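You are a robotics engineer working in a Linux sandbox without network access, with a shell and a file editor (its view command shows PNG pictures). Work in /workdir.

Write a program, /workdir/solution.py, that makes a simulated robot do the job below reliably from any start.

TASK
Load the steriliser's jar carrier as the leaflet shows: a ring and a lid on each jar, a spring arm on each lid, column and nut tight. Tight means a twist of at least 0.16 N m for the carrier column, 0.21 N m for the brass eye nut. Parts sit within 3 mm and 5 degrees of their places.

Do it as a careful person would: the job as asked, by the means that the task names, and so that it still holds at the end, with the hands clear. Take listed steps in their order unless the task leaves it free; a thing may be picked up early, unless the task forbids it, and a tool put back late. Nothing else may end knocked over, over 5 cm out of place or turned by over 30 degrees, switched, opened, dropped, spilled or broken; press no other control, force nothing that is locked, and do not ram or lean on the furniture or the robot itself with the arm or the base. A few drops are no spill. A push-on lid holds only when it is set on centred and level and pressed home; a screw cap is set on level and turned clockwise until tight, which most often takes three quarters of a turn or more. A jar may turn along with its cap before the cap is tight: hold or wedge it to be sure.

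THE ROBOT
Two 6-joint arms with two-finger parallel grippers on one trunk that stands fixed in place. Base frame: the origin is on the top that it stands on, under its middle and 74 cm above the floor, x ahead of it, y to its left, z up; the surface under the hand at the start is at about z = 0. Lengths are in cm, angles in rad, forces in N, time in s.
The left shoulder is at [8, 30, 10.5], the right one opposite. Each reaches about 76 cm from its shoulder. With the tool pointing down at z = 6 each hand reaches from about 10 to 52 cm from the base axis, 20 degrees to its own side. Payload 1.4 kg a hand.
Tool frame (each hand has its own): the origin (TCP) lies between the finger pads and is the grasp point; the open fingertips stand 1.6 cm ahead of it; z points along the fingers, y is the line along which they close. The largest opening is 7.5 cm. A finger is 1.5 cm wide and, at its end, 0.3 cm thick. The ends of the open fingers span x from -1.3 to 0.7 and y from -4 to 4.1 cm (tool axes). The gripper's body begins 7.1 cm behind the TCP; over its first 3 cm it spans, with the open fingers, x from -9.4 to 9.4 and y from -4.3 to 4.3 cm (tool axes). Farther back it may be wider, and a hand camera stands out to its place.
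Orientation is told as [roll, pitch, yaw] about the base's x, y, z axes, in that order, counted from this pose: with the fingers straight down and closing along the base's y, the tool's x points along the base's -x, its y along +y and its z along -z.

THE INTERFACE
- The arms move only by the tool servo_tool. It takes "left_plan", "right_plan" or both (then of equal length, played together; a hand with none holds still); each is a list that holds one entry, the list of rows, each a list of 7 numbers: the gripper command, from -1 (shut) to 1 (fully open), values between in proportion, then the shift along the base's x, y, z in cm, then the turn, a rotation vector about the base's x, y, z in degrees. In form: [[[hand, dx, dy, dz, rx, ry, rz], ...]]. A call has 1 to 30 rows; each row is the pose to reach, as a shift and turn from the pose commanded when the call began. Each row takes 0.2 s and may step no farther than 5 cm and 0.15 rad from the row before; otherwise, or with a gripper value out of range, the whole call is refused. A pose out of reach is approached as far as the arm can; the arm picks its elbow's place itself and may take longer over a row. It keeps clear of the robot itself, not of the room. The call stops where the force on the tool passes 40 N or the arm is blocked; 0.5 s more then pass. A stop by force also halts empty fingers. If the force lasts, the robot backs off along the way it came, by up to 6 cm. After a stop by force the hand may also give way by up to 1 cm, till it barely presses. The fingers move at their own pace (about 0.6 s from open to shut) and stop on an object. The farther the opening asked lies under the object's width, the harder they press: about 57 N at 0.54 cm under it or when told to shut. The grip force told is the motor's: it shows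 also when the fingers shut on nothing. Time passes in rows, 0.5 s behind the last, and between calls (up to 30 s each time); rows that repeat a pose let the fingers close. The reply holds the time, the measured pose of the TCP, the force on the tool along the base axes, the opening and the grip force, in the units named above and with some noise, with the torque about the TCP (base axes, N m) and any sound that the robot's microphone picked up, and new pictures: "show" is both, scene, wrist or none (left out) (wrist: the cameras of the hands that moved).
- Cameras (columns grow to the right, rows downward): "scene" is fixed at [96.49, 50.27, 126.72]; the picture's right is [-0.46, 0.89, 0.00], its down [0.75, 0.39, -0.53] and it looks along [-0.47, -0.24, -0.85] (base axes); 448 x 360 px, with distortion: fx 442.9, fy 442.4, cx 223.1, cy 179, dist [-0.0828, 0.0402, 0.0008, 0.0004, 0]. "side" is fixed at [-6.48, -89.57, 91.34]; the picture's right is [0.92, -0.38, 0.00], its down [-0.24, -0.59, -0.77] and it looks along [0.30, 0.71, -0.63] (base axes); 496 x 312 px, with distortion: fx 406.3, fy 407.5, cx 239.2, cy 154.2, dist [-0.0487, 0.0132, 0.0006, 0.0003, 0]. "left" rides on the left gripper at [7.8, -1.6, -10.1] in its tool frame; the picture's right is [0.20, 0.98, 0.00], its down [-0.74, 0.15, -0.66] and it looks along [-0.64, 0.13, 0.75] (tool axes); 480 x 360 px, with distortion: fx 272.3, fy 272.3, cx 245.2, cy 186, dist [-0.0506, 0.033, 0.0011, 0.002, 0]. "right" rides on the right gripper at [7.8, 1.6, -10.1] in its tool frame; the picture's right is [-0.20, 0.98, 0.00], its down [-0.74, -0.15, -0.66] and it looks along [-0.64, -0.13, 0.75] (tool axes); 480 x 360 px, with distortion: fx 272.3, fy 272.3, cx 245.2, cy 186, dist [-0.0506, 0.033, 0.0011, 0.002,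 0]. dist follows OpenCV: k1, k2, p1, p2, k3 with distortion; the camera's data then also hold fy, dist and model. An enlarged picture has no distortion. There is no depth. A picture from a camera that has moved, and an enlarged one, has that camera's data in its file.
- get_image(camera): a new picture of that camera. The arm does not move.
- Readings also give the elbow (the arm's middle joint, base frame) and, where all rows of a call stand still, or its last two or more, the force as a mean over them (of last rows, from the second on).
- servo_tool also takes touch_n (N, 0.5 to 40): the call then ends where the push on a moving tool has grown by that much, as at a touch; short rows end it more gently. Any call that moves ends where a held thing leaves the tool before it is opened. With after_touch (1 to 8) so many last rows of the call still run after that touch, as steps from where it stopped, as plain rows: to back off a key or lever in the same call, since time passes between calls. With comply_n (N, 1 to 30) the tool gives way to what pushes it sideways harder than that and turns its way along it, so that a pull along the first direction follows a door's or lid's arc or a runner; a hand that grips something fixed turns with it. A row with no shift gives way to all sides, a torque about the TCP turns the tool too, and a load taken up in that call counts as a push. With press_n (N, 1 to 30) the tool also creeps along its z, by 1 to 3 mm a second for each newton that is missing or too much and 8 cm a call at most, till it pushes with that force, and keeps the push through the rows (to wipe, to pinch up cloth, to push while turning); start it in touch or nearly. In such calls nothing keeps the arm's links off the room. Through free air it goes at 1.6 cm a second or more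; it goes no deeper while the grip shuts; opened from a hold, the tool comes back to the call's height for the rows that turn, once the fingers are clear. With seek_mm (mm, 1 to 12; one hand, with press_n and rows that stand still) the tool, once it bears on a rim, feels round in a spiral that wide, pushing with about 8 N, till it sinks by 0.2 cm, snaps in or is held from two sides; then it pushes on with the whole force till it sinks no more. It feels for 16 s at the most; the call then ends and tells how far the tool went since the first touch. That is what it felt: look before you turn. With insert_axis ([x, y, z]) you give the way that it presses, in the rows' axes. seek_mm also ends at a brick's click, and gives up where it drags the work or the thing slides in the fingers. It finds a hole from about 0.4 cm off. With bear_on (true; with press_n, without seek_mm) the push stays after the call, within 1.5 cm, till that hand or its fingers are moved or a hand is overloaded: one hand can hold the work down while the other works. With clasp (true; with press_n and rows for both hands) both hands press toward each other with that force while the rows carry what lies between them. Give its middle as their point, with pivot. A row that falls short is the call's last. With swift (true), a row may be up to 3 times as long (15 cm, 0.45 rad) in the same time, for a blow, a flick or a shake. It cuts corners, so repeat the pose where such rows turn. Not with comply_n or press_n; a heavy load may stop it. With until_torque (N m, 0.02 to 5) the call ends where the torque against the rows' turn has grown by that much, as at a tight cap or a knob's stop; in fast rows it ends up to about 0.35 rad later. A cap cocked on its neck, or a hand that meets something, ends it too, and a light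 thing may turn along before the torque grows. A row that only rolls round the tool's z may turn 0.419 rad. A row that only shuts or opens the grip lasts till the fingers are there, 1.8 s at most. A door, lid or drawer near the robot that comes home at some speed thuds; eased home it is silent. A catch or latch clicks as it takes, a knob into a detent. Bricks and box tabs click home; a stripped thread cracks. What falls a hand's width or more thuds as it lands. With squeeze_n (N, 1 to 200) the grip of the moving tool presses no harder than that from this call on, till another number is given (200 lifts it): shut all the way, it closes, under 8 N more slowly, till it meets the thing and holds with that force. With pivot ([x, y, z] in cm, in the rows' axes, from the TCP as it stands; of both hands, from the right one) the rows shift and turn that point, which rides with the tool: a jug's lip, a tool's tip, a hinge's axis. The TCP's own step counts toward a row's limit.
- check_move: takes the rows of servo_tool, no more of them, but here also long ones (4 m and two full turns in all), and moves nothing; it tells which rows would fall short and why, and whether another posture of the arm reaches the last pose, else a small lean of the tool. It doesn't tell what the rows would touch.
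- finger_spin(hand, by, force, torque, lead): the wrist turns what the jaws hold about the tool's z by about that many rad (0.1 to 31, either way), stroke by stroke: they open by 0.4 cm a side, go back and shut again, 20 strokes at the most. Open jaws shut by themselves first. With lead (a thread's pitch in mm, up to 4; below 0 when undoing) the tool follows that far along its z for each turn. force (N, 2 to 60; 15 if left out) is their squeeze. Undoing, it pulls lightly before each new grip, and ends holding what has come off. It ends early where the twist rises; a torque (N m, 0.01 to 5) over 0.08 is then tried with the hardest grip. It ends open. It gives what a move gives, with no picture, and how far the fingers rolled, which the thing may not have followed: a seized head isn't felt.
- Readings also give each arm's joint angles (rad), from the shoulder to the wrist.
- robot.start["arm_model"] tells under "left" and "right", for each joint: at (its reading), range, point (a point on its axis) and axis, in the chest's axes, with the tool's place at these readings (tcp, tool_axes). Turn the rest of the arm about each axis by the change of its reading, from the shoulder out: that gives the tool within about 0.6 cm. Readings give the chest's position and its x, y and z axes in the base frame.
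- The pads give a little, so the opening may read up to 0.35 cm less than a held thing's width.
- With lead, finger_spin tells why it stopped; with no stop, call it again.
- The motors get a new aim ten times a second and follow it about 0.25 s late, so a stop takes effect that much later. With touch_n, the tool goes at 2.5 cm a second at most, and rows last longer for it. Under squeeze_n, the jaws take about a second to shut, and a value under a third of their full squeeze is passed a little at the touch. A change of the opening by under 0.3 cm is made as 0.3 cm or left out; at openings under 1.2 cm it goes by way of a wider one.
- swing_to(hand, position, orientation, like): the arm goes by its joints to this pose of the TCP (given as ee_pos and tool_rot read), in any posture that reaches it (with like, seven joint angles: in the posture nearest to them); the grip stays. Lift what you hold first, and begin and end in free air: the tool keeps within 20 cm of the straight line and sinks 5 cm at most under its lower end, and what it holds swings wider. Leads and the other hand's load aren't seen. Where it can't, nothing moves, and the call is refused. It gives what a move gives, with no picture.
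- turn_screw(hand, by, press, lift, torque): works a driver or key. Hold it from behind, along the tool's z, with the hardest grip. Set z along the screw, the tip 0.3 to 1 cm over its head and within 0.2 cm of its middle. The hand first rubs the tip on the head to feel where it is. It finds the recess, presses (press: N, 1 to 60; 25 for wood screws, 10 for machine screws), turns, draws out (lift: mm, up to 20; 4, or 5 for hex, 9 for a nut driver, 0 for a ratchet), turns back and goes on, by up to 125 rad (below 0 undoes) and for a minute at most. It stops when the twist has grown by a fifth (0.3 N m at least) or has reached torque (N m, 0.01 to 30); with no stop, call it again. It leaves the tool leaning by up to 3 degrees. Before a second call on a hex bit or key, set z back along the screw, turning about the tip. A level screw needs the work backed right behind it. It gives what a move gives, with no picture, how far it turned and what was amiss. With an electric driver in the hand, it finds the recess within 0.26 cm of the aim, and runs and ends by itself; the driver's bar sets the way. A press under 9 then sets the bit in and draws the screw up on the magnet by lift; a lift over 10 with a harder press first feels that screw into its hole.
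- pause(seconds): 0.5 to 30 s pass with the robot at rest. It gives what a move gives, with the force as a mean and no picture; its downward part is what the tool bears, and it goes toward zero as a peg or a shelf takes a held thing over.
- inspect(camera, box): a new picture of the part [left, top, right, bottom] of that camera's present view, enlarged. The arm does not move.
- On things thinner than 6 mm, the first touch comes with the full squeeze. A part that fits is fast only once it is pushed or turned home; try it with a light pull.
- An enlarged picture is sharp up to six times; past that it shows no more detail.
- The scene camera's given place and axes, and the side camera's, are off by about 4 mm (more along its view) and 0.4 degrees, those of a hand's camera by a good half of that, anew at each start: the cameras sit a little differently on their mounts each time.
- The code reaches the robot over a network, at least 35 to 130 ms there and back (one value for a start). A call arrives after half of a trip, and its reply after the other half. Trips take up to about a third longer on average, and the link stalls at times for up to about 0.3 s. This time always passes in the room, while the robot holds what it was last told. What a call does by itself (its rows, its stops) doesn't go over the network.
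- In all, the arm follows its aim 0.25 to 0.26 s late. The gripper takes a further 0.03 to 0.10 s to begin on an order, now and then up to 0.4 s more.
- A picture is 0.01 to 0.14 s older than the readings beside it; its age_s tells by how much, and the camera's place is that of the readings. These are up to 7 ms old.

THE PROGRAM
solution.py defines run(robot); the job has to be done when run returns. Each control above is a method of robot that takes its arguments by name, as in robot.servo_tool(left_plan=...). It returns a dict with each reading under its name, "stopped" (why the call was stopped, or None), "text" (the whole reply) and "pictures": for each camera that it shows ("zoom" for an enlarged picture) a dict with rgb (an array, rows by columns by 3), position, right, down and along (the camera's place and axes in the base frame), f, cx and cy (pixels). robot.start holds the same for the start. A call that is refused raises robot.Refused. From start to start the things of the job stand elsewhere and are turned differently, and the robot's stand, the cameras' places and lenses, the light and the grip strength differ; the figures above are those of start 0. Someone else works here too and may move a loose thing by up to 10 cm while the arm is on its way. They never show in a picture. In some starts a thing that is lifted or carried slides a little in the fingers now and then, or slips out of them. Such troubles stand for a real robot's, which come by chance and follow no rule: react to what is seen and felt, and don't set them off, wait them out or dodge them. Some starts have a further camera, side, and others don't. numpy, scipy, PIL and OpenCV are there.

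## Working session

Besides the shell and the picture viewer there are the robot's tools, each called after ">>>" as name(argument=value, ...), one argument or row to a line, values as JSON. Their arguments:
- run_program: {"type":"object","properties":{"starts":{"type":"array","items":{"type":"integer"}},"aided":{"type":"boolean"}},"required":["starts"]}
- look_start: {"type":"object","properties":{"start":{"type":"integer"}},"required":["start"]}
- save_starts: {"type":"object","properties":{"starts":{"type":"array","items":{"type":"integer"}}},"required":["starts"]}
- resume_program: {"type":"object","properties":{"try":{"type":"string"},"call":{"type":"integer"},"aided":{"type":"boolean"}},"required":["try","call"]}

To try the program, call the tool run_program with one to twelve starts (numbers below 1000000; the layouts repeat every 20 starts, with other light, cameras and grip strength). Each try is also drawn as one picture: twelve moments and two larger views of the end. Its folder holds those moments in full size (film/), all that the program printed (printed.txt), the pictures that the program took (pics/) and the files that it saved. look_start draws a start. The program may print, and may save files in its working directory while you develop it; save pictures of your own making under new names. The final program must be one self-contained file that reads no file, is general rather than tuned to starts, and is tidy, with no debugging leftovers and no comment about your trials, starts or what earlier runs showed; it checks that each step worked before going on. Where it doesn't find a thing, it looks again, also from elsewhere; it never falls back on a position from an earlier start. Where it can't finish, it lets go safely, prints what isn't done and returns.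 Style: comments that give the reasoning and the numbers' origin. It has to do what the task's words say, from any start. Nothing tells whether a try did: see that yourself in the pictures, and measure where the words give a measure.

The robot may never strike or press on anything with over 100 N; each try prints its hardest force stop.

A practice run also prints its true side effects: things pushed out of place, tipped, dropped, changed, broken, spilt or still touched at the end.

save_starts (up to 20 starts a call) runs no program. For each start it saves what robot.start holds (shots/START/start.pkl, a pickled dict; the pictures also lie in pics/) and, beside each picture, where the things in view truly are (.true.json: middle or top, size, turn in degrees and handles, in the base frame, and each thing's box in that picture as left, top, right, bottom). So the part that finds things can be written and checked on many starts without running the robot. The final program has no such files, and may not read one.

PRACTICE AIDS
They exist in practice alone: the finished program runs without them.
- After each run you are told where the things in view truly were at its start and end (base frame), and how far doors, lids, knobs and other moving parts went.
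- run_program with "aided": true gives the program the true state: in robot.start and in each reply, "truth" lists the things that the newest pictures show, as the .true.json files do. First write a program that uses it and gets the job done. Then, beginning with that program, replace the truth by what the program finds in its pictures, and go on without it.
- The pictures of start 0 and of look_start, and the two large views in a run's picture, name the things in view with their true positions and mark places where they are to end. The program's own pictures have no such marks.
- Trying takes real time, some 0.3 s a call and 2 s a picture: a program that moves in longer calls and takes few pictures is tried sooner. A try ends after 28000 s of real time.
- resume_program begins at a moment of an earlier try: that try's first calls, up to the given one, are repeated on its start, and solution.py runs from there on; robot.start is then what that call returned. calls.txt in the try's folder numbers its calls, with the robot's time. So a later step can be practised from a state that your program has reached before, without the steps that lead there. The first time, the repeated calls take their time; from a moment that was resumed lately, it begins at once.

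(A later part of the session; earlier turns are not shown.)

```bash
cd /workdir; cat src/g_room.py src/b_arm.py
```

```text
# ---------------------------------------------------------------- getting about

MAT_TOP = 0.8
TALLEST = 8.5  # a jar that stands askew on a mat


class Ground:
    """The table from above, in cells of 0.5 cm: the mats, tall things (leaflet, cloth), and clear ground."""
    step = 0.5
    points = np.stack(np.broadcast_arrays(np.arange(-10, 72, step)[:, None], np.arange(-50, 88, step), 0.0), -1)

    def __init__(self, mats, tall, clear):
        self.to_mat, self.to_tall, self.to_clear = map(self.distances, (mats, tall, clear))

    def distances(self, region):
        """For each cell the distance to a region, counted below zero inside it."""
        outside = lambda mask: np.minimum(cv2.distanceTransform(mask.astype(np.uint8), cv2.DIST_L2, 5), 200)
        return self.step * (outside(~region) - outside(region))

    def at(self, field, points):
        cells = ((points[..., :2] - self.points[0, 0, :2]) / self.step).round().astype(int)
        cells = np.clip(cells, 0, np.array(field.shape) - 1)
        return field[cells[..., 0], cells[..., 1]]

    def height(self, points):
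        return MAT_TOP * (self.at(self.to_mat, points) < 0)

    def distance(self, points):
        beside, above = self.at(self.to_mat, points), points[..., 2] - MAT_TOP
        to_mat = np.hypot(np.maximum(beside, 0), np.maximum(above, 0)) + np.minimum(np.maximum(beside, above), 0)
        return np.minimum(points[..., 2], to_mat)


class Room:
    """What is known to stand on the table, and ways for the arms that keep clear of it."""

    def __init__(self, arms):
        self.arms, self.parts = arms, []
        self.loaded = []  # those of the parts that are on the carrier
        self.ground = None
        self.unknown = TALLEST  # while a part is missing from the map, anything this high may stand anywhere
        self.daring = 0.0  # grows while no grip is found: a hand may then pass its own foot closer, and brush things

    def taken(self, points):
        """Whether points lie inside what is on the carrier, by more than the pictures' error."""
        return np.any([part.distance(points) < -0.4 for part in self.loaded], 0)

    def admits(self, part, others=()):
        """Whether a part that was made out in pictures can be there, and isn't on the map already."""
        return np.mean(self.taken(place(part.pose, part.shell))) < 0.1 and not any(
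            isinstance(other, type(part)) and norm(part.bulk - other.bulk) < 2.5 + 2 * isinstance(part, Jar)
            for other in (*self.parts, *others))

    def clearance(self, arm, poses, balls, skip=None, arms=True):
        """For each pose of an arm's tool, the least gap between these balls and anything else."""
        points = place_all(poses, balls[:, :3])
        # The robot's own guard stops a hand about 6 cm from the pole's axis, 6.7 from its foot's, 12 from the other's,
        # and 5.3 from the middle line of a foot plate, as check_move tells.
        gaps = [norm(points[..., :2]) - 6, points[..., 2] - self.unknown]
        if self.ground is not None:
            # Tall things are mapped with all that they hide, so they are shunned but forbid nothing.
            to_tall = self.ground.at(self.ground.to_tall, points) - balls[:, 3]
            gaps += [self.ground.distance(points),
                     np.maximum(to_tall, 0.9 + 0.06 * np.maximum(to_tall, -9)) + balls[:, 3]]
        low, high = points.min((0, 1)), points.max((0, 1))
        gaps += [part.distance(points) for part in self.parts
                 if part is not skip and norm(part.middle - np.clip(part.middle, low, high)) < part.radius + 10]
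        for other in self.arms:
            local = points - other.foot
            gaps += [norm(local - Z * np.clip(local[..., 2:], 0, 11)) - (6.7 - self.daring if other is arm else 12),
                     norm(local - Y * np.clip(local[..., 1:2], -8, 8) - 2 * Z) - 5.3 + self.daring]
            if arms and other is not arm:
                pose, joints, _ = other.true_chain(other.q)
                line = np.r_[joints[1:], [pose[:3, 3]]]
                gaps.append(cKDTree(np.linspace(line[:-1], line[1:], 5).reshape(-1, 3)).query(points)[0] - 12)
        return (np.min(gaps, 0) - balls[:, 3]).min(1)

    def awkwardness(self, arm, tools, part, width, rise=2.5, slack=0.0):
        """What speaks against taking or leaving a part at each of these tool poses; infinite if it can't be done.

        The slack (cm) eases the limits at a high cost, so that a plan outlasts the scatter of one more look."""
        slack += min(self.daring / 2, 0.6)
        leeway = np.min([arm.leeway(drawn_back(tools, *way)) for way in ((0, 0), (3, 0.5), (0, rise))], 0)
        costs, reached = np.full(len(tools), np.inf), leeway > 0.06 - min(slack / 10, 0.025)
        if reached.any():
            balls, tools = hand_balls(width), tools[reached]
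            tips = balls[:, 2] > -1  # these are meant to come close to the ground
            hand = np.minimum(*(self.clearance(arm, drawn_back(tools, back), balls[~tips], part, False)
                                for back in (0, 3)))
            fingers = self.clearance(arm, tools, balls[tips], part, False)
            cost = (np.maximum(2 - hand, 0) ** 2 + 2 * np.maximum(0.8 - fingers, 0) ** 2
                    + 4 * np.maximum(0.35 - leeway[reached], 0))
            lack = np.max([0.3 - hand, -0.25 - fingers, 0 * hand], 0)
            costs[reached] = np.where(lack <= slack, cost + 10 * lack, np.inf)
        return costs

    @staticmethod
    def escapes(arm, q):
        """Postures that lead away from one: back along the fingers, and up, leaning outward as far as it takes."""
        pose = arm.true_chain(q)[0]
        outward = flat(pose[:3, 3] - arm.foot)
        leans = [rot(cross(unit(outward), Z) * lean * DEG) @ pose[:3, :3] for lean in (0, 8, 16, 25, 35, -10, -20)]
        choices = [[drawn_back(pose, back)] for back in (3, 7)]
        for height, reach in itertools.product((0, 10, 14, 18, 22), {norm(outward), np.clip(norm(outward), 24, 33)}):
            position = arm.foot + reach * unit(outward) + Z * max(height, pose[2, 3] + 2.5)
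            if height == 0 or height > pose[2, 3] + 4:
                choices.append([frame(position, lean) for lean in leans])
        found = []
        for poses in map(np.array, choices):
            found += [arm.solve(goal, q) for goal in poses[arm.leeway(poses) > 0.04][:1]]
        return [q for q in found if q is not None]

    def route(self, arm, goal):
        """Joint angles along a short way to a posture, 2 cm from everything if that can be; None if there is none."""
        nodes = np.array([arm.q, goal, *self.escapes(arm, arm.q), *self.escapes(arm, goal)])
        ends = np.array([arm.true_chain(q)[0] for q in nodes[:2]])
        end_gaps = self.clearance(arm, ends, arm.balls, arm.held)
        # About how far (cm) the hand moves; the last term keeps the number of corners down.
        costs = norm((nodes[:, None] - nodes) * [36, 30, 24, 15, 12, 12]) + 1
        checked = {}
        while True:
            lengths, toward = dijkstra(costs, indices=1, return_predecessors=True)
            if np.isinf(lengths[0]):
                return None
            legs = [(0, toward[0])]
            while legs[-1][1] != 1:
                legs.append((legs[-1][1], toward[legs[-1][1]]))
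            if all(leg in checked for leg in legs):
                return [q for leg in legs for q in checked[leg]]
            for a, b in set(legs) - set(checked):
                path = np.linspace(nodes[a], nodes[b], int(costs[a, b] / 2.5) + 2)
                poses = np.array([arm.true_chain(q)[0] for q in path])
                gaps = self.clearance(arm, poses, arm.balls, arm.held)
                # Next to either end the way needs no more room than that end has.
                near = np.min(end_gaps + 0.3 * norm(poses[:, None, :3, 3] - ends[:, :3, 3]), 1)
                checked[a, b], checked[b, a] = path[1:], path[-2::-1]
                costs[a, b] = costs[b, a] = (np.inf if np.any(gaps < np.minimum(0.3, near - 0.4)) else
                                             costs[a, b] + 25 * np.maximum(np.minimum(2, near) - gaps, 0).sum())

    def travel(self, arm, goal):
        """Go to these joint angles; tells whether there was a way."""
        for _ in range(3):
            path = self.route(arm, goal)
            if path is None:
                return False
            arm.follow(path)
            if np.abs(arm.q - goal).max() < 0.12:
                return True
        return False


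# ---------------------------------------------------------------- the arms

OPENING = 7.5
EMPTY = 0.07  # under this opening the fingers hold nothing: a ring is 0.3 thick, and the pads give 0.2 on it
JOINTS = [0, 1, 3, 4, 5, 6]  # the third of the seven readings belongs to no joint
WRIST = np.array([-4.4, 0, -16.7])  # where the last two axes cross, in the tool's axes, by the arm's model
# How far (rad) a joint stays behind its aim through friction, measured by stepping each one.
FRICTION = np.array([11, 16, 17, 20, 21, 15]) / 1000
SCATTER = 0.0025  # by this much it changes from one move to the next
STIFFNESS = np.array([80, 80, 80, 10, 10, 10]) * 100  # N cm per rad, from the joints' lag against a push
# What the readings don't know of: the joints' zeros, how far the middle four sag for each cm of
# the hand's lever, a tilt of the foot, a shift of the wrist and one of the foot. The usual values
# and their spread come from calibrating on many pictures of the plate.
USUAL_ERRORS = np.r_[0, 0.01, [0] * 4, 0, 5e-5, 7e-4, 8e-4, 0, -0.01, [0] * 6]
ERROR_SPREAD = np.r_[0.02, 0.015, 0.02, [0.04] * 3, 5e-5, 1.5e-4, 3e-4, 3e-4, 0.012, 0.012, [0.08] * 3, 0.7, 0.7, 0.25]
# Corners of one finger in the tool's axes, y counted from its inner face, measured in pictures
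# that one hand took of the other: a straight edge on the camera's side, a wide fin on the other.
FINGER = np.array([[0.7, -0.05, 1.6], [0.7, 0.4, 1.6], [-0.8, -0.05, 1.6], [-0.8, 0.4, 1.6], [0.7, 2.5, -5.2],
                   [0.7, 2.5, -7.5], [0.7, 0.0, -7.5], [-9.5, -0.05, -5.7], [-9.5, 2.5, -7.5]])
# The hand behind the fingers as balls (x, y, z, radius) in the tool's axes: its body, the camera
# of either hand with its bracket, and the wrist's motors.
HAND = np.array([[x, y, -8.2, 1.6] for x in (-7.8, -4.4, -0.9) for y in (-2.8, 0, 2.8)]
                + [[x, y, z, 1.9] for x, z in ((7.8, -10.3), (8.5, -11.2)) for y in (-1.6, 1.6)]
                + [[3.5, 0, -11, 1.8], [-4.4, 0, -12, 3.3], [-4.4, 0, -16.7, 3.8], [-8.4, 0, -16.7, 3.8]])
# One finger likewise, y counted from its inner face, in rows from the tip to the root of the fin.
FINGER_BALLS = np.array([[x, radius, z, radius] for z, fin, radius, count in
                         ((1.4, -0.5, 0.2, 2), (0.5, -1.2, 0.3, 3), (-0.6, -2.0, 0.4, 3), (-2.0, -3.0, 0.55, 4),
                          (-3.6, -4.3, 0.8, 4), (-5.2, -6.4, 1.05, 4), (-6.8, -8.4, 1.25, 4))
                         for x in np.linspace(fin, 0.7 - radius, count)])


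def hand_balls(width):
    one = FINGER_BALLS + [0, min(width, OPENING) / 2, 0, 0]
    return np.r_[HAND, one, one * [1, -1, 1, 1]]


class Arm:
    """One arm: its kinematics, corrected by calibration, and moves that allow for joint friction."""

    def __init__(self, robot, side):
        self.robot, self.side = robot, side
        model, chest = robot.start["arm_model"][side], np.array(robot.start["chest position"])
        self.zero = np.array(model["at"])[JOINTS]
        self.limits = np.array(model["range"])[JOINTS].T
        self.points = np.array(model["point"])[JOINTS] + chest
        self.axes = unit(np.array(model["axis"])[JOINTS])
        self.tool = frame(model["tcp"] + chest, Rotation.from_matrix(np.transpose(model["tool_axes"])).as_matrix())
        self.foot = flat(self.points[0])
        self.errors = USUAL_ERRORS
        self.mount = np.eye(4)  # where the camera truly sits, seen from where it is said to sit
        self.grey = np.zeros(3)  # the hues with which it shows the plate's bare steel
        self.grip = 1.0
        self.held, self.hold = None, None  # the part in the fingers, and its pose in the tool's axes
        self.q = self.zero
        self.read(robot.start)
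        self.slack, self.way = FRICTION.copy(), np.zeros(6)  # each joint's friction, and how it last turned
        self.spread = np.tile(np.diag([0.0, 0.003 ** 2]), (6, 1, 1))
        self.forget_aim()
        self.lens = self.mounted(View(robot.start["pictures"][side]))
        self.eye = self.lens.on_tool

    # -- kinematics

    def chain(self, q):
        """The tool's pose as the motors read it, with a point and the direction of each joint's axis."""
        rotation, origin, points, axes = np.eye(3), np.zeros(3), np.empty((6, 3)), np.empty((6, 3))
        for i in range(6):
            points[i], axes[i] = rotation @ self.points[i] + origin, rotation @ self.axes[i]
            rotation = rotation @ rot(self.axes[i] * (q[i] - self.zero[i]))
            origin = points[i] - rotation @ self.points[i]
        return frame(origin, rotation) @ self.tool, points, axes

    def true_chain(self, q, errors=None):
        errors = self.errors if errors is None else errors
        pose, points, axes = self.chain(q + errors[:6])
        sweeps = cross(axes, pose[:3, 3] - points)
        sag = np.r_[0, errors[6:10], 0] * cross(axes, points - place(pose, -10 * Z))[:, 2]
        tilt = np.r_[errors[10:12], 0]
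        wrist = np.c_[axes[4], cross(axes[5], axes[4]), axes[5]]
        shift = sag @ sweeps + cross(tilt, pose[:3, 3] - self.foot) + wrist @ errors[12:15] + errors[15:]
        return frame(pose[:3, 3] + shift, rot(sag @ axes + tilt) @ pose[:3, :3]), points, axes

    @property
    def pose(self):
        return self.true_chain(self.q)[0]

    @property
    def tip(self):
        return self.pose[:3, 3]

    @property
    def balls(self):
        """The hand with what it holds."""
        load = place(self.hold, self.held.shell[::5]) if self.held else np.empty((0, 3))
        return np.r_[hand_balls(self.width), np.c_[load, np.full(len(load), 0.2)]]

    def solve(self, goal, seed=None, chain=None, margin=0.035):
        """Joint angles for a pose, kept a friction band off the joints' ends; None if out of reach."""
        chain, q = chain or self.true_chain, self.q if seed is None else seed
        last = np.inf
        for step in range(40):
            pose, points, axes = chain(q)
            miss = np.r_[goal[:3, 3] - pose[:3, 3], 20 * rotvec(goal[:3, :3] @ pose[:3, :3].T)]
            if norm(miss) < 0.003 and (step or np.all(np.abs(q - self.limits.mean(0))
                                                      < np.ptp(self.limits, axis=0) / 2 - margin)):
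                return q
            if step > 5 and norm(miss) > 0.98 * last:
                break
            last = norm(miss)
            jacobian = np.r_[cross(axes, pose[:3, 3] - points).T, 20 * axes.T]
            change = np.linalg.solve(jacobian.T @ jacobian + 0.05 * np.eye(6), jacobian.T @ miss)
            q = np.clip(q + change / max(1, np.abs(change).max() / 0.6),
                        self.limits[0] + margin, self.limits[1] - margin)
        return None

    def postures(self, tools):
        """Joint angles for many poses at once, with the elbow up; in closed form, so good to a degree or two."""
        square = np.array([0, 0, 1, 1, 1, 0]) * np.pi / 2  # here every joint's axis lies along one of the base's
        pose, points, axes = self.chain(square)
        in_plane = lambda point: point[0] - self.foot[0] + 1j * point[2]
        shoulder, elbow, forearm, crossing = map(in_plane, (*points[1:4], place(pose, WRIST)))
        upper, lower = elbow - shoulder, forearm - elbow
        wrists = tools[:, :3, :3] @ WRIST + tools[:, :3, 3] - self.foot
        direction = bearing(wrists.T)
        turn = Rotation.from_rotvec(np.outer(-direction, Z)).as_matrix() @ tools[:, :3, :3] @ pose[:3, :3].T
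        pitch = np.arctan2(turn[:, 0, 2], turn[:, 2, 2])
        span = norm(wrists[:, :2]) + 1j * wrists[:, 2] + (forearm - crossing) * np.exp(-1j * pitch) - shoulder
        cosine = (np.abs(span) ** 2 - abs(upper) ** 2 - abs(lower) ** 2) / (2 * abs(upper) * abs(lower))
        bend = np.angle(lower / upper) + np.arccos(np.clip(cosine, -1, 1))
        lift = np.angle((upper + lower * np.exp(-1j * bend)) / span)
        turns = np.c_[direction, lift, bend, pitch - lift - bend,
                      -np.arcsin(np.clip(turn[:, 1, 2], -1, 1)), np.arctan2(turn[:, 1, 0], turn[:, 1, 1])]
        return square - self.errors[:6] + turns * np.sum(axes * [Z, Y, Y, Y, X, Z], 1).round()

    def leeway(self, tools):
        """For each pose, how far (rad) the joints stay from their ends; the elbow is to stay bent by 0.25."""
        q = self.postures(tools)
        return np.minimum(q - self.limits[0] - [0, 0, 0.25, 0, 0, 0], self.limits[1] - q).min(1)

    def posture(self, goal):
        return self.solve(goal, np.clip(self.postures(goal[None])[0], *self.limits))

    def leaning(self, position, lean=0.0, roll=0.0):
        """The tool at a position, leaning away from the shoulder and rolled about its own axis."""
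        outward = rot(Z * bearing(position - self.foot))
        return frame(position, outward @ rot(-Y * lean) @ rot(Z * roll) @ DOWN)

    # -- readings

    def read(self, reply):
        reading = lambda name: np.array(reply[f"{self.side}_{name}"])
        self.told = frame(reading("ee_pos"), Rotation.from_euler("xyz", reading("tool_rot")).as_matrix() @ DOWN)
        angles = reading("joint angles")[JOINTS]
        exact = self.solve(self.told, angles, self.chain, -0.1)  # the pose is told more finely than the angles
        self.q = angles if exact is None else exact
        self.width, self.torque, self.reply = float(reading("width")), reading("ft_torque"), reply

    def forget_aim(self):
        """After a call that steers by itself, the aim is only known to lie near the joints."""
        self.aim = self.q.copy()
        self.spread[:, 0, :], self.spread[:, :, 0] = 0, 0
        self.spread[:, 0, 0] = FRICTION ** 2

    def learn_friction(self, before, last_aim, way):
        """Kalman update of the middle and the half width of each joint's friction band."""
        drift = 0.001 + 0.01 * min(np.abs(self.q - before).max(), 0.4)
        for j in range(6):
            miss = last_aim[j] - self.slack[j] * way[j] - self.q[j]
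            # A miss beyond the friction's own scatter comes from a load, which shifts the whole band.
            self.spread[j] += np.diag([drift ** 2 + max(miss ** 2 - (2 * SCATTER) ** 2, 0), (0.4 * drift) ** 2])
            moved = (self.q[j] - before[j]) * way[j] > 0.002
            if abs(way[j]) == 1 and (moved or miss * way[j] > 0):
                row = np.array([1.0, way[j]])
                gain = self.spread[j] @ row / (row @ self.spread[j] @ row + SCATTER ** 2)
                self.aim[j] -= gain[0] * miss
                self.slack[j] = np.clip(self.slack[j] + gain[1] * miss, 0.5 * FRICTION[j], 1.6 * FRICTION[j])
                self.spread[j] -= np.outer(gain, row @ self.spread[j])
        self.aim = np.clip(self.aim, self.q - self.slack, self.q + self.slack)

    # -- moves

    def send(self, aims, **options):
        """Command these joint aims, one a row, with rows put between where a step would be too long."""
        poses, last = [], self.aim
        for aim in aims:
            aim = np.clip(aim, self.limits[0] + 0.004, self.limits[1] - 0.004)
            a, b = self.chain(last)[0], self.chain(aim)[0]
            count = int(max(norm(b[:3, 3] - a[:3, 3]) / 4.5, norm(rotvec(b @ inverse(a))) / 0.135)) + 1
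            poses += [last + (aim - last) * (i + 1) / count for i in range(count)]
            last = aim
        for batch in np.array_split(np.array(poses), (len(poses) + 29) // 30):
            start = self.chain(self.aim)[0]
            rows = [[self.grip, *(pose[:3, 3] - start[:3, 3]), *rotvec(pose @ inverse(start)) / DEG]
                    for pose in (self.chain(aim)[0] for aim in batch)]
            self.read(self.robot.servo_tool(**{self.side + "_plan": [np.array(rows).tolist()]}, **options))
            self.aim = batch[-1].copy()
            if self.reply["stopped"]:
                self.forget_aim()
            if self.held and ("left the tool" in str(self.reply["stopped"]) or self.width < EMPTY):
                raise Lost(self.let_go())
            if self.reply["stopped"]:
                return False
        return True

    def bias(self, q, push=0.0):
        """How far the aims must lead the joints to bear the held part and to push it down (N) as well."""
        pose, points, axes = self.chain(q)
        middle = place(pose @ self.hold, Z * self.held.height / 2) if self.held else pose[:3, 3]
        return cross(axes, middle - points)[:, 2] * ((self.held.weight if self.held else 0) - push) / STIFFNESS

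    def follow(self, path, free=True, push=(0, 0), **options):
        """Move through these joint angles, each aim leading its joint by the friction band.

        The last row puts the aim back in the middle of the band, where the joint stays at rest.
        With free=False the tool may be held up by something, so the end says nothing about friction.
        push is the downward force at the start and the end of the way."""
        before, last, way, aims = self.q, self.q, np.zeros(6), []
        for q, force in zip(path, np.linspace(*push, len(path) + 1)[1:]):
            way = np.clip(way + (q - last) / 0.0007, -1, 1)
            bias = self.bias(q, force)
            aims.append(q + bias + self.slack * way)
            last = q
        self.way = np.where(way == 0, self.way, way)
        if not self.send(aims + [aims[-1]] * 2 + [last + bias], **options):
            return False
        if np.abs(self.q - last).max() > 0.12:  # the robot ended the call early
            self.forget_aim()
            return False
        if free:
            self.aim -= bias
            self.learn_friction(before, aims[-1] - bias, way)
            self.aim += bias
        return True

    def straight(self, goals, step=1.5, start=None, seed=None):
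        """Joint angles along straight lines through the poses; None if a part is out of reach."""
        path, last = [self.q if seed is None else seed], self.pose if start is None else start
        for goal in goals:
            length = max(norm(goal[:3, 3] - last[:3, 3]), 20 * norm(rotvec(goal @ inverse(last))))
            count = int(length / step) + 1
            for i in range(count):
                q = self.solve(blend(last, goal, (i + 1) / count), path[-1], margin=0.012)
                if q is None:
                    return None
                path.append(q)
            last = goal
        return path[1:]

    def line(self, *goals, step=1.5, **options):
        path = self.straight(goals, step)
        if path is None:
            raise Failed(f"the {self.side} arm cannot reach along its way")
        return self.follow(path, **options)

    def miss(self, goal, point, twist):
        """The error of a point that rides with the tool, and what each joint does to it.

        Height counts half, a radian of tilt as 4 cm and one about the vertical as `twist` cm."""
        weights = np.array([1, 1, 0.5, 4, 4, twist])
        pose, points, axes = self.true_chain(self.q)
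        return (weights * np.r_[place(goal, point) - place(pose, point), rotvec(goal @ inverse(pose))],
                weights[:, None] * np.r_[cross(axes, place(pose, point) - points).T, axes.T])

    def edge_to(self, goal, point=np.zeros(3), twist=1.0, **options):
        """One small move toward a pose. Each joint that moves adds its scatter, twice that if it
        turns back, so only those move that help."""
        miss, jacobian = self.miss(goal, point, twist)
        choices = []
        for used in itertools.product((0, 1), repeat=6):
            part = jacobian * used
            change = np.linalg.solve(part.T @ part + 0.3 * np.eye(6), part.T @ miss)
            scatter = SCATTER * np.where(change * self.way < 0, 2, 1)
            beyond = np.any(np.abs(self.q + change - self.limits.mean(0)) > np.ptp(self.limits, axis=0) / 2 - 0.01)
            choices.append((np.sum((part @ change - miss) ** 2) + np.sum((part * scatter) ** 2) + beyond, change))
        change = min(choices[1:], key=lambda choice: choice[0])[1]
        steps = int(np.abs(change).max() / 0.02) + 1
        return self.follow([self.q + change * (i + 1) / steps for i in range(steps)], **options)

    def settle(self, goal, point=np.zeros(3), twist=1.0, within=0.1, tries=4, **options):
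        for _ in range(tries):
            if norm(self.miss(goal, point, twist)[0]) > within:
                self.edge_to(goal, point, twist, **options)

    def let_go(self):
        """Count the held part as standing where the hand now has it."""
        part, self.held = self.held, None
        part.pose = self.pose @ self.hold
        return part

    def open_to(self, width, rows=1, **options):
        self.grip = float(np.clip(2 * width / OPENING - 1, -1, 1))
        self.send([self.aim] * rows, **options)

    # -- the hand's camera

    def camera(self, tool):
        return tool @ self.eye @ self.mount

    def look(self, points=None):
        """The hand camera's view, at its calibrated pose; enlarged round the points, if any are given."""
        if points is None:
            picture = self.robot.get_image(camera=self.side)["pictures"][self.side]
        else:
            pixels = self.lens.pixels(points, self.camera(self.pose))
            low, high = pixels.min(0), pixels.max(0)
            size = self.lens.size * np.clip(np.max((high - low) / self.lens.size), 1 / 6, 1)
            corner = np.clip((low + high - size) / 2, 0, self.lens.size - size)
            box = [int(round(v)) for v in (*corner, *(corner + size))]
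            picture = self.robot.inspect(camera=self.side, box=box)["pictures"]["zoom"]
        return self.mounted(View(picture))

    def mounted(self, view):
        """Put a view just taken at its calibrated pose, and mark what the hand hides in it."""
        view.q, view.on_tool, view.grey = self.q, inverse(self.told) @ view.pose, self.grey
        view.pose = self.pose @ view.on_tool @ self.mount
        body = np.array(list(itertools.product((0.7, -3), (-7, 7), (-6.5, -8.5))))
        fingers = [(FINGER + [0, self.width / 2, 0]) * [1, side, 1] for side in (1, -1)]
        for corners in (body, *fingers):
            view.hide(place(self.pose, corners))
        return view

    def sharpness(self, tool, points):
        """The pixels per cm with which the open hand's camera would show level ground at these points."""
        camera = self.camera(tool)
        sight = camera[:3, 3] - points
        shown = self.lens.sees(self.lens.pixels(points, camera)) & (sight @ camera[:3, 2] < 0)
        return shown * self.lens.focal[0] / norm(sight) * np.sqrt(np.maximum(unit(sight)[:, 2], 0))
```

```bash
cd /workdir; tail -60 runs/067_start196/log.txt | cut -c1-220; echo; grep -c TIGHT runs/067_start*/log.txt; grep -h still runs/067_start*/log.txt | cut -c1-120 | head -70
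```

```text
#650 v176  check lid True off [-0.1  -0.02 -0.04] [-0.07 -0.05  0.  ]
#650 v176 FILL 14 spring t=1236.8
#650 v176  take left spring [36.9  52.31  1.41] lean 10 tool z [-0.1   0.15 -0.98]
#654 v177    see spring  True 0.65 moved [ 0.02 -0.02  0.08] 0.7deg tilt 0.5 err [ 0.14  0.22 -0.01] true tilt 0
#656 v178    see spring  True 0.67 moved [ 0.07  0.02 -0.01] 0.3deg tilt 0.2 err [ 0.21  0.24 -0.02] true tilt 0
#658 v178       edge [0.3 0.6 1.6] z 3.08 [0.7 1.1 0.7]
#659 v178       edge [0.2 0.7 2.3] z 3.08 [0.5 0.9 0.7]
#660 v178       edge [0.  0.5 2.4] z 3.02 [-1.9 -2.5 -0.3]
#661 v178     shut w 2.66 gf 26.9 miss [0.01 0.08 0.24] F [-1.9 -2.5 -0.3] [-0.4 -1.2  1.2] dt 2.2
#663 v179    see spring held True 0.59 moved [-0.1   0.02  0.01] 0.6deg tilt 0.6 err [0.16 0.3  0.11] true tilt 1
#663 v179   took True w 2.66 [0.02 0.07 0.09]
#663 v179  put spring
#667 v180    plate True [ 0.04 -0.1  -0.02] 0.0deg 0.13
#668 v181    under [-0.01  0.04 -0.01] 0.73 
#669 v182    see spring held True 0.64 moved [ 0.   -0.14 -0.02] 0.1deg tilt 0.5 err [ 0.13 -0.02 -0.02] true tilt 1
#670 v182       edge [-0.4 -0.8  0. ] z 12.42 [ 0.2  0.5 -1.8]
#671 v182       edge [0.  0.2 0. ] z 12.11 [-0.5 -0.2 -1.5]
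#672 v182       edge [0.4 0.3 1.1] z 11.92 [-1.   0.7 -1.4]
#673 v182       edge [-0.1  0.7 -0.3] z 11.58 [ 0.1  0.2 -1.4]
#674 v182       edge [-0.2  0.3  1.2] z 11.58 [-0.7  0.  -2.5]
#675 v182       edge [-0.6  0.7  0.6] z 10.97 [-2.   0.  -1.7]
#676 v182   lowered None [-0.06  0.08 -0.04] [-0.6 -2.  -0.4]
#680 v183    plate True [-0.01  0.06  0.  ] 0.0deg 0.75
#681 v184    see spring  True 0.58 moved [-0.08  0.01 -0.14] 0.1deg tilt 0.1 err [ 0.15 -0.02 -0.13] true tilt 0
#681 v184  check spring True off [-0.09 -0.04 -0.14] [0.08 0.06 1.27]
#681 v184 FILL 15 eye nut t=1293.8
#681 v184  take right eye nut [ 53.77 -17.92   1.01] lean 135 tool z [ 0.32 -0.21 -0.92]
#686 v185    see eye nut  True 0.52 moved [ 0.04 -0.03  0.13] 0.5deg tilt 113.0 err [ 0.   -0.05  0.05] true tilt 113
#688 v186    see eye nut  True 0.50 moved [-0.04 -0.03  0.02] 0.1deg tilt 113.0 err [-0.03 -0.08  0.07] true tilt 113
#690 v186       edge [ 0.3 -0.5  0.6] z 2.52 [-1.8 -1.   1.1]
#691 v186     shut w 2.65 gf 29.3 miss [0.04 0.06 0.06] F [-1.8 -1.   1.1] [-4.1 -1.6  0.4] dt 2.2
#693 v187    see eye nut held True 0.55 moved [-0.17 -0.03  0.04] 1.0deg tilt 111.8 err [-0.06 -0.03  0.09] true tilt 112
#693 v187   took True w 2.65 [ 0.15 -0.11 -0.01]
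#693 v187  set down eye nut
#695 v188    see eye nut held True 0.39 moved [-0.26  0.65  0.19] 21.2deg tilt 70.6 err [-0.09  0.46  0.19] true tilt 91
#697 v189    see eye nut held True 0.46 moved [-0.02 -0.02 -0.03] 0.6deg tilt 89.1 err [-0.02  0.51  0.01] true tilt 110
#699 v189       edge [-0.7  0.3  1.2] z 3.25 [ 1.4 -0.4 -0.1]
#704 v190    see eye nut  True 0.34 moved [-0.66  0.04 -0.02] 1.0deg tilt 90.7 err [-0.28  0.38  0.03] true tilt 116
#704 v190  take left eye nut [16.2  -6.78  1.13] lean 45 tool z [-0.04 -0.71 -0.7 ]
#710 v191    see eye nut  True 0.30 moved [ 0.26  0.26 -0.01] 0.3deg tilt 90.7 err [-0.03  0.64  0.02] true tilt 116
#712 v192    see eye nut  True 0.30 moved [ 0.06  0.01 -0.01] 0.4deg tilt 90.8 err [0.03 0.65 0.01] true tilt 116
#714 v192       edge [0.2 0.5 0.5] z 1.87 [-0.8  0.2 -0.7]
#715 v192     shut w 2.67 gf 28.2 miss [0.06 0.05 0.05] F [-0.8  0.2 -0.7] [-1.6  0.  -0.2] dt 2.1
#717 v193    see eye nut held True 0.42 moved [ 0.1  -0.01  0.05] 1.8deg tilt 91.9 err [0.1  0.66 0.16] true tilt 113
#717 v193   took True w 2.67 [-0.08  0.15  0.01]
#717 v193  set down eye nut
#720 v194    see eye nut held True 0.56 moved [-0.06  0.08 -0.75] 20.6deg tilt 32.8 err [0.21 0.35 0.23] true tilt 33
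#720 v194 !! set_down Failed there is no place to set the eye nut down
#720 v194  set down eye nut
#720 v194 !! set_down Failed there is no place to set the eye nut down
#720 v194  set down eye nut
#720 v194 !! set_down Failed there is no place to set the eye nut down
#720 v194  set down eye nut
#720 v194 !! set_down Failed there is no place to set the eye nut down
#720 v194  set down eye nut
#720 v194 !! set_down Failed there is no place to set the eye nut down
#720 v194  set down eye nut
#720 v194 !! set_down Failed there is no place to set the eye nut down
#720 v194  set down eye nut
#720 v194 !! set_down Failed there is no place to set the eye nut down

runs/067_start188/log.txt:3
runs/067_start189/log.txt:9
runs/067_start190/log.txt:0
runs/067_start191/log.txt:0
runs/067_start192/log.txt:0
runs/067_start193/log.txt:0
runs/067_start194/log.txt:0
runs/067_start195/log.txt:0
runs/067_start196/log.txt:0
runs/067_start197/log.txt:0
runs/067_start198/log.txt:0
runs/067_start199/log.txt:0
#1038 v251  still lid True 0.29 [-0.18  0.09 -0.2 ] [-0.38  0.04 -0.  ]
#1041 v253  still lid True 0.22 [-0.11 -0.06 -0.13] [0.01 0.43 0.  ]
#1044 v255  still lid True 0.28 [-0.14  0.1   0.03] [ 0.   -0.29  0.  ]
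#1047 v257  still lid True 0.30 [-0.    0.02 -0.18] [-0.11  0.13 -0.  ]
#1050 v259  still spring True 0.40 [-0.01 -0.04 -0.17] [ 0.27  0.91 -0.73]
#1213 v299  still lid True 0.37 [-0.14  0.02 -0.13] [ 0.05 -0.15 -0.  ]
#1216 v301  still lid True 0.36 [-0.11  0.02 -0.11] [-0.03 -0.15 -0.  ]
#1219 v303  still lid True 0.37 [ 0.05 -0.03 -0.15] [-0.15  0.15  0.  ]
#1222 v305  still lid True 0.40 [ 0.12 -0.01 -0.11] [ 0.23 -0.22 -0.  ]
#1225 v307  still spring True 0.32 [ 0.13 -0.12 -0.15] [-0.05  0.59  1.9 ]
#1002 v237  still lid True 0.20 [-0.16  0.09 -0.14] [ 0.31  0.14 -0.  ]
#1005 v239  still lid True 0.33 [-0.15 -0.05 -0.1 ] [-0.01  0.02  0.  ]
#1009 v241  still lid True 0.31 [0.   0.14 0.03] [-0.38 -0.03  0.  ]
#1012 v243  still lid True 0.30 [-0.13  0.06 -0.11] [-0.1  -0.06 -0.  ]
#1015 v245  still spring True 0.36 [ 0.07 -0.01 -0.24] [ 0.38  0.87 -0.06]
#992 v240  still lid True 0.25 [-0.16 -0.01 -0.14] [-0.08  0.04  0.  ]
#995 v242  still lid True 0.23 [-0.27 -0.14 -0.14] [0.06 0.08 0.  ]
#998 v244  still lid True 0.27 [-0.18 -0.1   0.13] [ 0.23 -0.02  0.  ]
#1001 v246  still lid True 0.27 [-0.11  0.02 -0.1 ] [0.09 0.1  0.  ]
#1004 v248  still spring True 0.48 [ 0.15 -0.04 -0.18] [ 0.02  0.27 -0.18]
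#988 v238  still lid True 0.23 [ 0.01  0.18 -0.12] [ 0.3  -0.09 -0.  ]
#991 v240  still lid True 0.25 [-0.1   0.02 -0.13] [ 0.37 -0.05 -0.  ]
#994 v242  still lid True 0.41 [-0.04 -0.07 -0.12] [0.31 0.21 0.  ]
#998 v244  still lid True 0.43 [ 0.01 -0.05 -0.13] [0.23 0.32 0.  ]
#1001 v246  still spring True 0.45 [ 0.04 -0.13 -0.13] [ 0.25  0.16 -0.33]
#1009 v243  still lid True 0.26 [-0.08 -0.09 -0.14] [-0.02 -0.11  0.  ]
#1013 v245  still lid True 0.44 [ 0.06 -0.03 -0.13] [-0.11  0.1   0.  ]
#1016 v247  still lid True 0.36 [-0.03 -0.09 -0.09] [ 0.14 -0.04  0.  ]
#1019 v249  still lid True 0.42 [ 0.05 -0.03 -0.16] [0.1  0.23 0.  ]
#1022 v251  still spring True 0.48 [ 0.13  0.01 -0.19] [0.15 0.06 0.25]
#1048 v253  still lid True 0.24 [-0.16  0.22 -0.04] [ 0.03 -0.11  0.  ]
#1051 v255  still lid True 0.27 [-0.15  0.08 -0.13] [-0.09 -0.16 -0.  ]
#1054 v257  still lid True 0.25 [-0.36 -0.06 -0.24] [-0.04 -0.17 -0.  ]
#1057 v259  still lid True 0.30 [-0.1  -0.   -0.13] [ 0.25 -0.1  -0.  ]
#1060 v261  still spring True 0.46 [ 0.05  0.08 -0.15] [ 0.24  0.88 -0.03]
#1045 v262  still lid True 0.25 [-0.13  0.01 -0.18] [0.07 0.15 0.  ]
#1048 v264  still lid True 0.21 [-0.13 -0.05 -0.18] [-0.13 -0.04  0.  ]
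#1051 v266  still lid True 0.36 [-0.01  0.01 -0.12] [-0.11 -0.08 -0.  ]
#1054 v268  still lid True 0.28 [-0.11  0.13 -0.11] [-0.07 -0.04 -0.  ]
#1057 v270  still spring True 0.29 [-0.02 -0.07 -0.17] [-0.3   0.34 -1.26]
#992 v243  still lid True 0.19 [-0.13  0.17 -0.09] [-0.    0.14 -0.  ]
#995 v245  still lid True 0.21 [-0.25  0.01 -0.09] [0.05 0.16 0.  ]
#998 v247  still lid True 0.22 [-0.04  0.14 -0.11] [ 0.08 -0.03  0.  ]
#1001 v249  still lid True 0.26 [-0.02  0.1  -0.14] [0.33 0.12 0.  ]
#1004 v251  still spring True 0.35 [ 0.07 -0.05 -0.04] [ 0.39  0.18 -0.86]
#933 v226  still lid True 0.26 [-0.28 -0.11 -0.15] [-0.15 -0.28  0.  ]
#937 v228  still lid True 0.39 [-0.07  0.03 -0.1 ] [0.16 0.05 0.  ]
#941 v230  still lid True 0.25 [-0.13  0.03 -0.14] [ 0.19  0.07 -0.  ]
#944 v232  still lid True 0.29 [-0.09 -0.02 -0.15] [ 0.06 -0.05  0.  ]
#947 v234  still spring True 0.34 [-0.07 -0.03 -0.14] [-0.08  0.02 -0.12]
```

```bash
cd /workdir; cat src/j_scout.py src/l_run.py
```

```text
# ---------------------------------------------------------------- looking

NEAR_BY = np.concatenate([circle(radius, 2, 4 * radius) for radius in (2, 6, 10, 14)])  # where a lost part may be


class Scout:
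    """Finds out, with the hands' cameras, where the hands and the parts truly are."""

    def __init__(self, robot):
        self.arms = self.left, self.right = Arm(robot, "left"), Arm(robot, "right")
        self.room = Room(self.arms)
        self.plate, self.loaded = None, self.room.loaded
        self.random = np.random.default_rng(0)  # makes a second look or attempt differ from the first
        self.parked = set()
        self.phantoms = []  # parts that were made out from afar but did not show from near by

    def gets_to(self, arm, *poses):
        """Go to the first of these poses that there is a way to, if any; none may be more cramped than the last."""
        self.parked.discard(arm)
        gaps = self.room.clearance(arm, poses, arm.balls, arm.held)
        roomy = (pose for pose, gap in zip(poses, gaps) if gap > min(1.0, gaps[-1] - 0.1))
        return any(q is not None and self.room.travel(arm, q) for q in map(arm.posture, roomy))

    def go(self, arm, *poses):
        if not self.gets_to(arm, *poses):
            raise Failed(f"the {arm.side} arm finds no way to {poses[0][:3, 3].round()}")

    def park(self, arm):
        if arm not in self.parked:
            self.go(arm, arm.leaning(arm.foot + 24 * heading(np.sign(arm.foot[1]) * 65 * DEG) + 20 * Z, 15 * DEG))
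            self.parked.add(arm)

    def make_way(self, arm):
        """Get the other arm out of this one's way."""
        self.park(self.left if arm is self.right else self.right)
        self.parked.discard(arm)

    # -- calibration

    def spot_plate(self):
        """Look round with the left hand till the plate is found; gives its rough middle."""
        arm = self.left
        for (reach, height), direction in itertools.product(((20, 17), (32, 15)), (-20, 15, -50, 45)):
            outward = heading(direction * DEG)
            self.go(arm, arm.leaning(arm.foot + reach * outward + height * Z, 8 * DEG))
            found = find_plate(arm.look(), arm.tip + 10 * outward, 26)
            if found is not None:
                return flat(found[:3, 3])
        raise Failed("the carrier base was not found")

    def calibration_postures(self, arm, middle, count):
        """Postures that show the plate and differ as much as they can, in an order that makes short ways."""
        found, outward = [], rot(Z * bearing(middle - arm.foot))
        for _ in range(1500):
            lean, side, roll, distance = self.random.uniform([-15, -35, -112, 24], [35, 35, 112, 42])
            tool = outward @ rot(-Y * lean * DEG) @ rot(X * side * DEG) @ rot(Z * roll * DEG) @ DOWN
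            sight = tool @ arm.eye[:3, :3] @ unit(np.array([0, -0.25, 1]))  # above the fingertips
            pose = frame(middle - distance * sight - tool @ arm.eye[:3, 3], tool)
            # The leaflet stands beyond the plate; near the foot the hand would meet its own arm.
            reach = norm(flat(place(pose, HAND[:, :3]) - arm.foot))
            if (sight[2] < -0.6 and 13 < reach.min() and reach.max() < max(42, norm(middle - arm.foot) - 8)
                    and self.room.clearance(arm, [pose], hand_balls(OPENING))[0] > 2):
                q = arm.posture(pose)
                found += [] if q is None else [q]
            if len(found) > 6 * count:
                break
        chosen = found[:1]
        while len(chosen) < min(count, len(found)):
            chosen.append(max(found, key=lambda q: norm(np.array(chosen) - q).min()))
        return sorted(chosen, key=lambda q: q[5])

    def calibrate_arm(self, arm, middle, count, plate=None):
        """Learn an arm's errors, and its camera's white, from the plate. Gives the plate's pose,
        or None if the views don't agree within 1 mm, as when the plate was moved meanwhile."""
        views, greys = [], []
        for q in self.calibration_postures(arm, middle, count):
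            if self.room.travel(arm, q):
                view = arm.look(middle + circle(Plate.radius + 1, PLATE_TOP))
                view.plate = find_plate(view, middle, 15)
                if view.plate is not None:
                    pixels = view.pixels(place(view.plate, np.r_[circle(3, PLATE_TOP), circle(8, PLATE_TOP)]))
                    greys.append(hues(view.sample(view.rgb, pixels))[view.sees(pixels)])
                    views.append(view)
        if len(views) <= count / 2:
            return None
        plate, misfit = calibrate(arm, views, plate)
        arm.grey = np.median(np.concatenate(greys), 0)
        return plate if misfit < 0.1 else None

    def calibrate_arms(self):
        for _ in range(4):
            pose = self.calibrate_arm(self.left, self.spot_plate(), 12)
            self.park(self.left)
            if pose is None:
                continue
            self.make_way(self.right)
            agreed = self.calibrate_arm(self.right, pose[:3, 3], 8, pose) is not None
            self.make_way(self.left)
            # The plate ties the two arms together only if it has stayed where it was.
            if agreed and norm(self.spot_plate() - flat(pose[:3, 3])) < 1:
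                self.plate = Plate(pose)
                self.room.parts.append(self.plate)
                return
        raise Failed("the arms could not be calibrated on the carrier base")

    # -- looking round

    def lookouts(self, arm):
        """Tool poses to look from: above everything on the table, and too near the foot to meet the leaflet."""
        side = np.sign(arm.foot[1])
        tools = np.array([arm.leaning(arm.foot + reach * heading(direction) + Z * height, lean * DEG, roll * DEG)
                          for direction in side * np.arange(-75, 121, 15) * DEG for reach in (17, 24, 31, 38)
                          for height, lean in ((15, 0), (19, 15), (23, 30)) for roll in (0, 55, -55, 105, -105)])
        tools = tools[arm.leeway(tools) > 0.05]
        tools = tools[norm(flat(place_all(tools, HAND[:, :3]) - arm.foot)).max(1) < 42]
        return tools[self.room.clearance(arm, tools, arm.balls, arm.held) > 2]

    def scan(self, arm, points, most):
        """Views that show each of these points about three times, picked greedily."""
        self.make_way(arm)
        if not arm.held:
            arm.open_to(OPENING)
        tools, chosen, seen = self.lookouts(arm), [], np.zeros(len(points))
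        # Beyond 7 pixels a cm a view shows no more of the parts' shapes.
        worth = np.array([np.minimum(arm.sharpness(tool, points) / 7, 1) * self.random.uniform(0.85, 1)
                          for tool in tools])
        while len(chosen) < min(most, len(tools)):
            gains = np.sum(np.exp(-seen / 1.5) - np.exp(-(seen + worth) / 1.5), 1)
            if gains.max() < 0.01 * len(points):
                break
            chosen.append(arm.posture(tools[gains.argmax()]))
            seen += worth[gains.argmax()]
            worth[gains.argmax()] = 0
        chosen = [q for q in chosen if q is not None]
        while chosen:
            q = chosen.pop(int(np.argmin([norm(q - arm.q) for q in chosen])))
            if self.room.travel(arm, q):
                yield arm.look()

    def nearest_arm(self, point):
        return min(self.arms, key=lambda arm: norm(point - arm.foot))

    def look_down(self, arm, part):
        """Go to a lookout, near by if it can be, that shows a part well."""
        self.make_way(arm)
        tools = self.lookouts(arm)
        sharpness = np.array([arm.sharpness(tool, part.range) for tool in tools])
        worth = ((sharpness.min(1) + 0.2 * sharpness.mean(1)) * self.random.uniform(0.9, 1, len(tools))
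                 - 0.6 * norm(arm.postures(tools) - arm.q))
        self.go(arm, *tools[np.argsort(-worth)[:3]])

    def hide_rings(self, views):
        """The rings on the map would outshine one that shows only in part."""
        for view, part in itertools.product(views, self.room.parts):
            if isinstance(part, Ring):
                view.hide(place(part.pose, part.hull))

    def confirm(self, part, views, heights):
        """Take an enlarged picture of a part that was made out from afar, and settle how it lies."""
        kind, arm = type(part), self.nearest_arm(part.middle)
        self.look_down(arm, part)
        view = arm.look(np.r_[part.surround, part.range])
        if kind is Ring:
            self.hide_rings([view])
        polish = lambda pose: fit_edges(kind, pose, [view], [0.3] * 3 + [0.05] * 3)
        part.pose, score = max((polish(pose) for pose, _ in identify(part, views + [view])),
                               key=lambda fit: (self.room.admits(kind(fit[0])), fit[1]))
        if score < 1.2 * part.sure:
            # From afar it may have been misjudged altogether, so the new picture is also searched by itself.
            for other in detect(kind, [view], self.room, heights, ())[:1]:
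                pose, rival = polish(other.pose)
                if rival > 1.15 * score:
                    part.pose, score = pose, rival
        return score > 0.9 * part.sure

    def missing(self, kind):
        return kind.count - sum(isinstance(part, kind) for part in self.room.parts)

    def make_out(self, views, kinds, lifts=(0,), hints=()):
        """Put the missing parts that the views show on the map: the likeliest from left to right, then the rest."""
        heights = {kind: kind.level + np.array(lifts) for kind in kinds if self.missing(kind)}
        found = [(max(rank + 1 - self.missing(kind), 0), -part.middle[1], part) for kind in heights
                 for rank, part in enumerate(detect(kind, views, self.room, heights[kind], hints))]
        for *_, part in sorted(found, key=lambda each: each[:2]):
            kind = type(part)
            # Once, a part may have been moved meanwhile; twice at one place, something only looks like it.
            if self.missing(kind) and self.confirm(part, views, heights[kind]) and self.room.admits(part):
                if sum(isinstance(other, kind) and norm(other.bulk - part.bulk) < 5 for other in self.phantoms) < 2:
                    self.room.parts.append(part)

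    def survey(self):
        """Look over the whole table, from new places each time, until every part is found."""
        views = []
        for _ in range(3):
            self.room.unknown = max(self.room.unknown, TALLEST)
            for arm, (low, high) in ((self.left, (12, 80)), (self.right, (-42, 20))):
                points = np.array(list(itertools.product(range(0, 67, 3), range(low, high, 3), [2.0])))
                views += self.scan(arm, points[np.abs(norm(flat(points - arm.foot)) - 37.5) < 26.5], 10)
            if not self.loaded:
                self.room.ground = map_ground(views, self.plate, np.array([arm.foot for arm in self.arms]))
            self.make_out(views, KINDS)
            for kind in filter(self.missing, KINDS if self.loaded else ()):
                self.look_round(self.left, kind, self.plate.middle)
            if not any(map(self.missing, KINDS)):
                break
        self.room.unknown = 0.0

    def look_round(self, arm, kind, point, hints=()):
        """Look for a missing part round a point."""
        views = list(self.scan(arm, flat(point) + NEAR_BY, 5))
        # It may have come down on the jars, or between them.
        by_load = self.loaded and norm(flat(point - self.plate.middle)) < 14
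        if by_load and kind is Ring:
            self.hide_rings(views)
            hints = [*hints, leaning_ring(views, self.room, self.plate)]
        self.make_out(views, [kind], (0, Jar.shoulder) if by_load else (0,), hints)

    def search(self, part):
        """Find a part again that was moved or has slipped: first round its last place, then everywhere."""
        if part is self.plate:
            self.room.unknown = max([TALLEST] + [place(each.pose, each.hull)[:, 2].max() for each in self.loaded])
            for view in itertools.chain(*(self.scan(self.left, flat(part.middle) + NEAR_BY, 4) for _ in range(2))):
                if self.move_plate(follow_plate(view, part.pose, 12)):
                    self.room.unknown = 0.0
                    return
            raise Failed("the carrier base was not found again")
        self.room.parts.remove(part)
        self.phantoms += [] if part.proven else [part]
        self.room.unknown = TALLEST
        # On the bare plate, the column's colour doesn't give it away.
        on_plate = norm(flat(part.middle - self.plate.middle)) < 14
        offsets = [0 * X] + [*circle(2.5, 0, 6), *circle(5, 0, 12)] * bool(on_plate and isinstance(part, Column))
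        hints = [part] + [type(part)(shifted(part.pose, offset + Z * (MAT_TOP - part.bottom))) for offset in offsets]
        self.look_round(self.left if self.left.held else self.nearest_arm(part.middle), type(part), part.middle, hints)
        if self.missing(type(part)):
            self.survey()
        self.room.unknown = 0.0

    # -- close looks

    def observe(self, arm, part, shift=0.5, tilt=0.1):
        """Fit a part, expected within this shift (cm) and tilt, to an enlarged picture; tells whether it shows."""
        kind, views, held = type(part), [arm.look(part.surround)], part is arm.held
        # A lying part is often seen end-on, which tells less of its height and slope than is known already.
        freedom = np.array([1, 1, 0.35, 0.2, 0.2, 1] if part.lies and not held else [1] * 6)
        pose, score = fit_edges(kind, part.pose, views, np.repeat([shift, tilt], 3) * freedom)
        if not (held or part.lies):
            # The edges of what lies under glass can tilt a free fit, so the expected tilt gets fits of its own.
            fits = [fit_edges(kind, shifted(part.pose, offset), views, [0.2] * 3 + [0.01] * 3, FINE)
                    for offset in (0 * X, *circle(0.2, 0, 6))]
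            pose, score = max((pose, score), *fits, key=lambda fit: fit[1])
        # It may lie farther off than one fit reaches, and slides by up to 2 cm in the fingers.
        # Such a fit has to be clearly the better one.
        steps = np.r_[np.diag([1, 1, 1, 0.25, 0.25, 0.3]) * freedom, [np.r_[0, 0, 0, 0.5 * part.axis]]]
        starts = [shifted(turned(part.pose, rot(step[3:]), part.middle), step[:3]) for step in np.r_[steps, -steps]]
        starts += [shifted(part.pose, -2 * Z)] * held
        other, rival = best_fit(kind, starts, views, np.repeat([0.7, 0.15], 3) * freedom)
        if rival > max(1.2 * score, part.sure):
            pose, score = other, rival
        if score > 0.7 * part.sure:
            part.pose, part.proven = pose, True
        return score > 0.7 * part.sure

    def examine(self, arm, part):
        if not self.observe(arm, part):
            raise Lost(part)

    def observe_held(self, arm):
        """See how the part sits in the fingers now, since it may have slid; tells whether it shows."""
        arm.held.pose = arm.pose @ arm.hold
        shows = self.observe(arm, arm.held, 0.2, 0.07)
        arm.hold = inverse(arm.pose) @ arm.held.pose
        return shows

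    def observe_plate(self, arm):
        """Follow the plate's pose; tells whether enough of it shows."""
        view = arm.look(self.plate.pose[:3, 3] + circle(Plate.radius + 0.5, PLATE_TOP))
        load = [part for part in self.loaded if isinstance(part, (Jar, Lid))]
        return self.move_plate(follow_plate(view, self.plate.pose, 1.5, load))

    def observe_seat(self, arm, seat):
        """Find a seat by the plate and by the part under it, which has a millimetre of play.

        Where the jars hide the plate, that part alone has to do."""
        play, part = 0.1 if self.observe_plate(arm) else 0.5, seat.under
        seat.shift = np.zeros(3)
        if part is not None:
            pose, score = fit_edges(type(part), part.pose, [arm.look(part.surround)], [play / 2] * 3 + [0.003] * 3,
                                    (0.1 + play, *FINE))
            if score > min(part.sure, 0.3):  # the held part covers half of it
                shift = place(pose, part.height * Z) - place(part.pose, part.height * Z)
                seat.shift = unit(shift) * min(norm(shift), play)
                return
        if play > 0.1:
            raise Lost(self.plate)

    def move_plate(self, pose):
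        """Take over a new pose of the plate, if there is one, for all that is on it too."""
        if pose is not None:
            change = pose @ inverse(self.plate.pose)
            for part in (self.plate, *self.loaded):
                part.pose = change @ part.pose
        return pose is not None


def attempt(step, complaint):
    """Whatever goes wrong in a step, the hands still have to let go and get clear afterwards."""
    try:
        step()
    except Exception as failure:
        print(f"{complaint}: {failure}")
        return False
    return True


def run(robot):
    job = Job(robot)
    if all(attempt(step, "Not done") for step in (job.calibrate_arms, job.survey, job.load)):
        print("The carrier is loaded.")
    else:
        for kind in KINDS:
            lacking = kind.count - sum(isinstance(part, kind) for part in job.loaded)
            if lacking:
                print(f"Not on the carrier: {kind.name} ({lacking} of {kind.count})")
    attempt(job.empty_hands, "Not set down")
    for arm in job.arms:
        attempt(lambda: job.park(arm), "Not parked")
```

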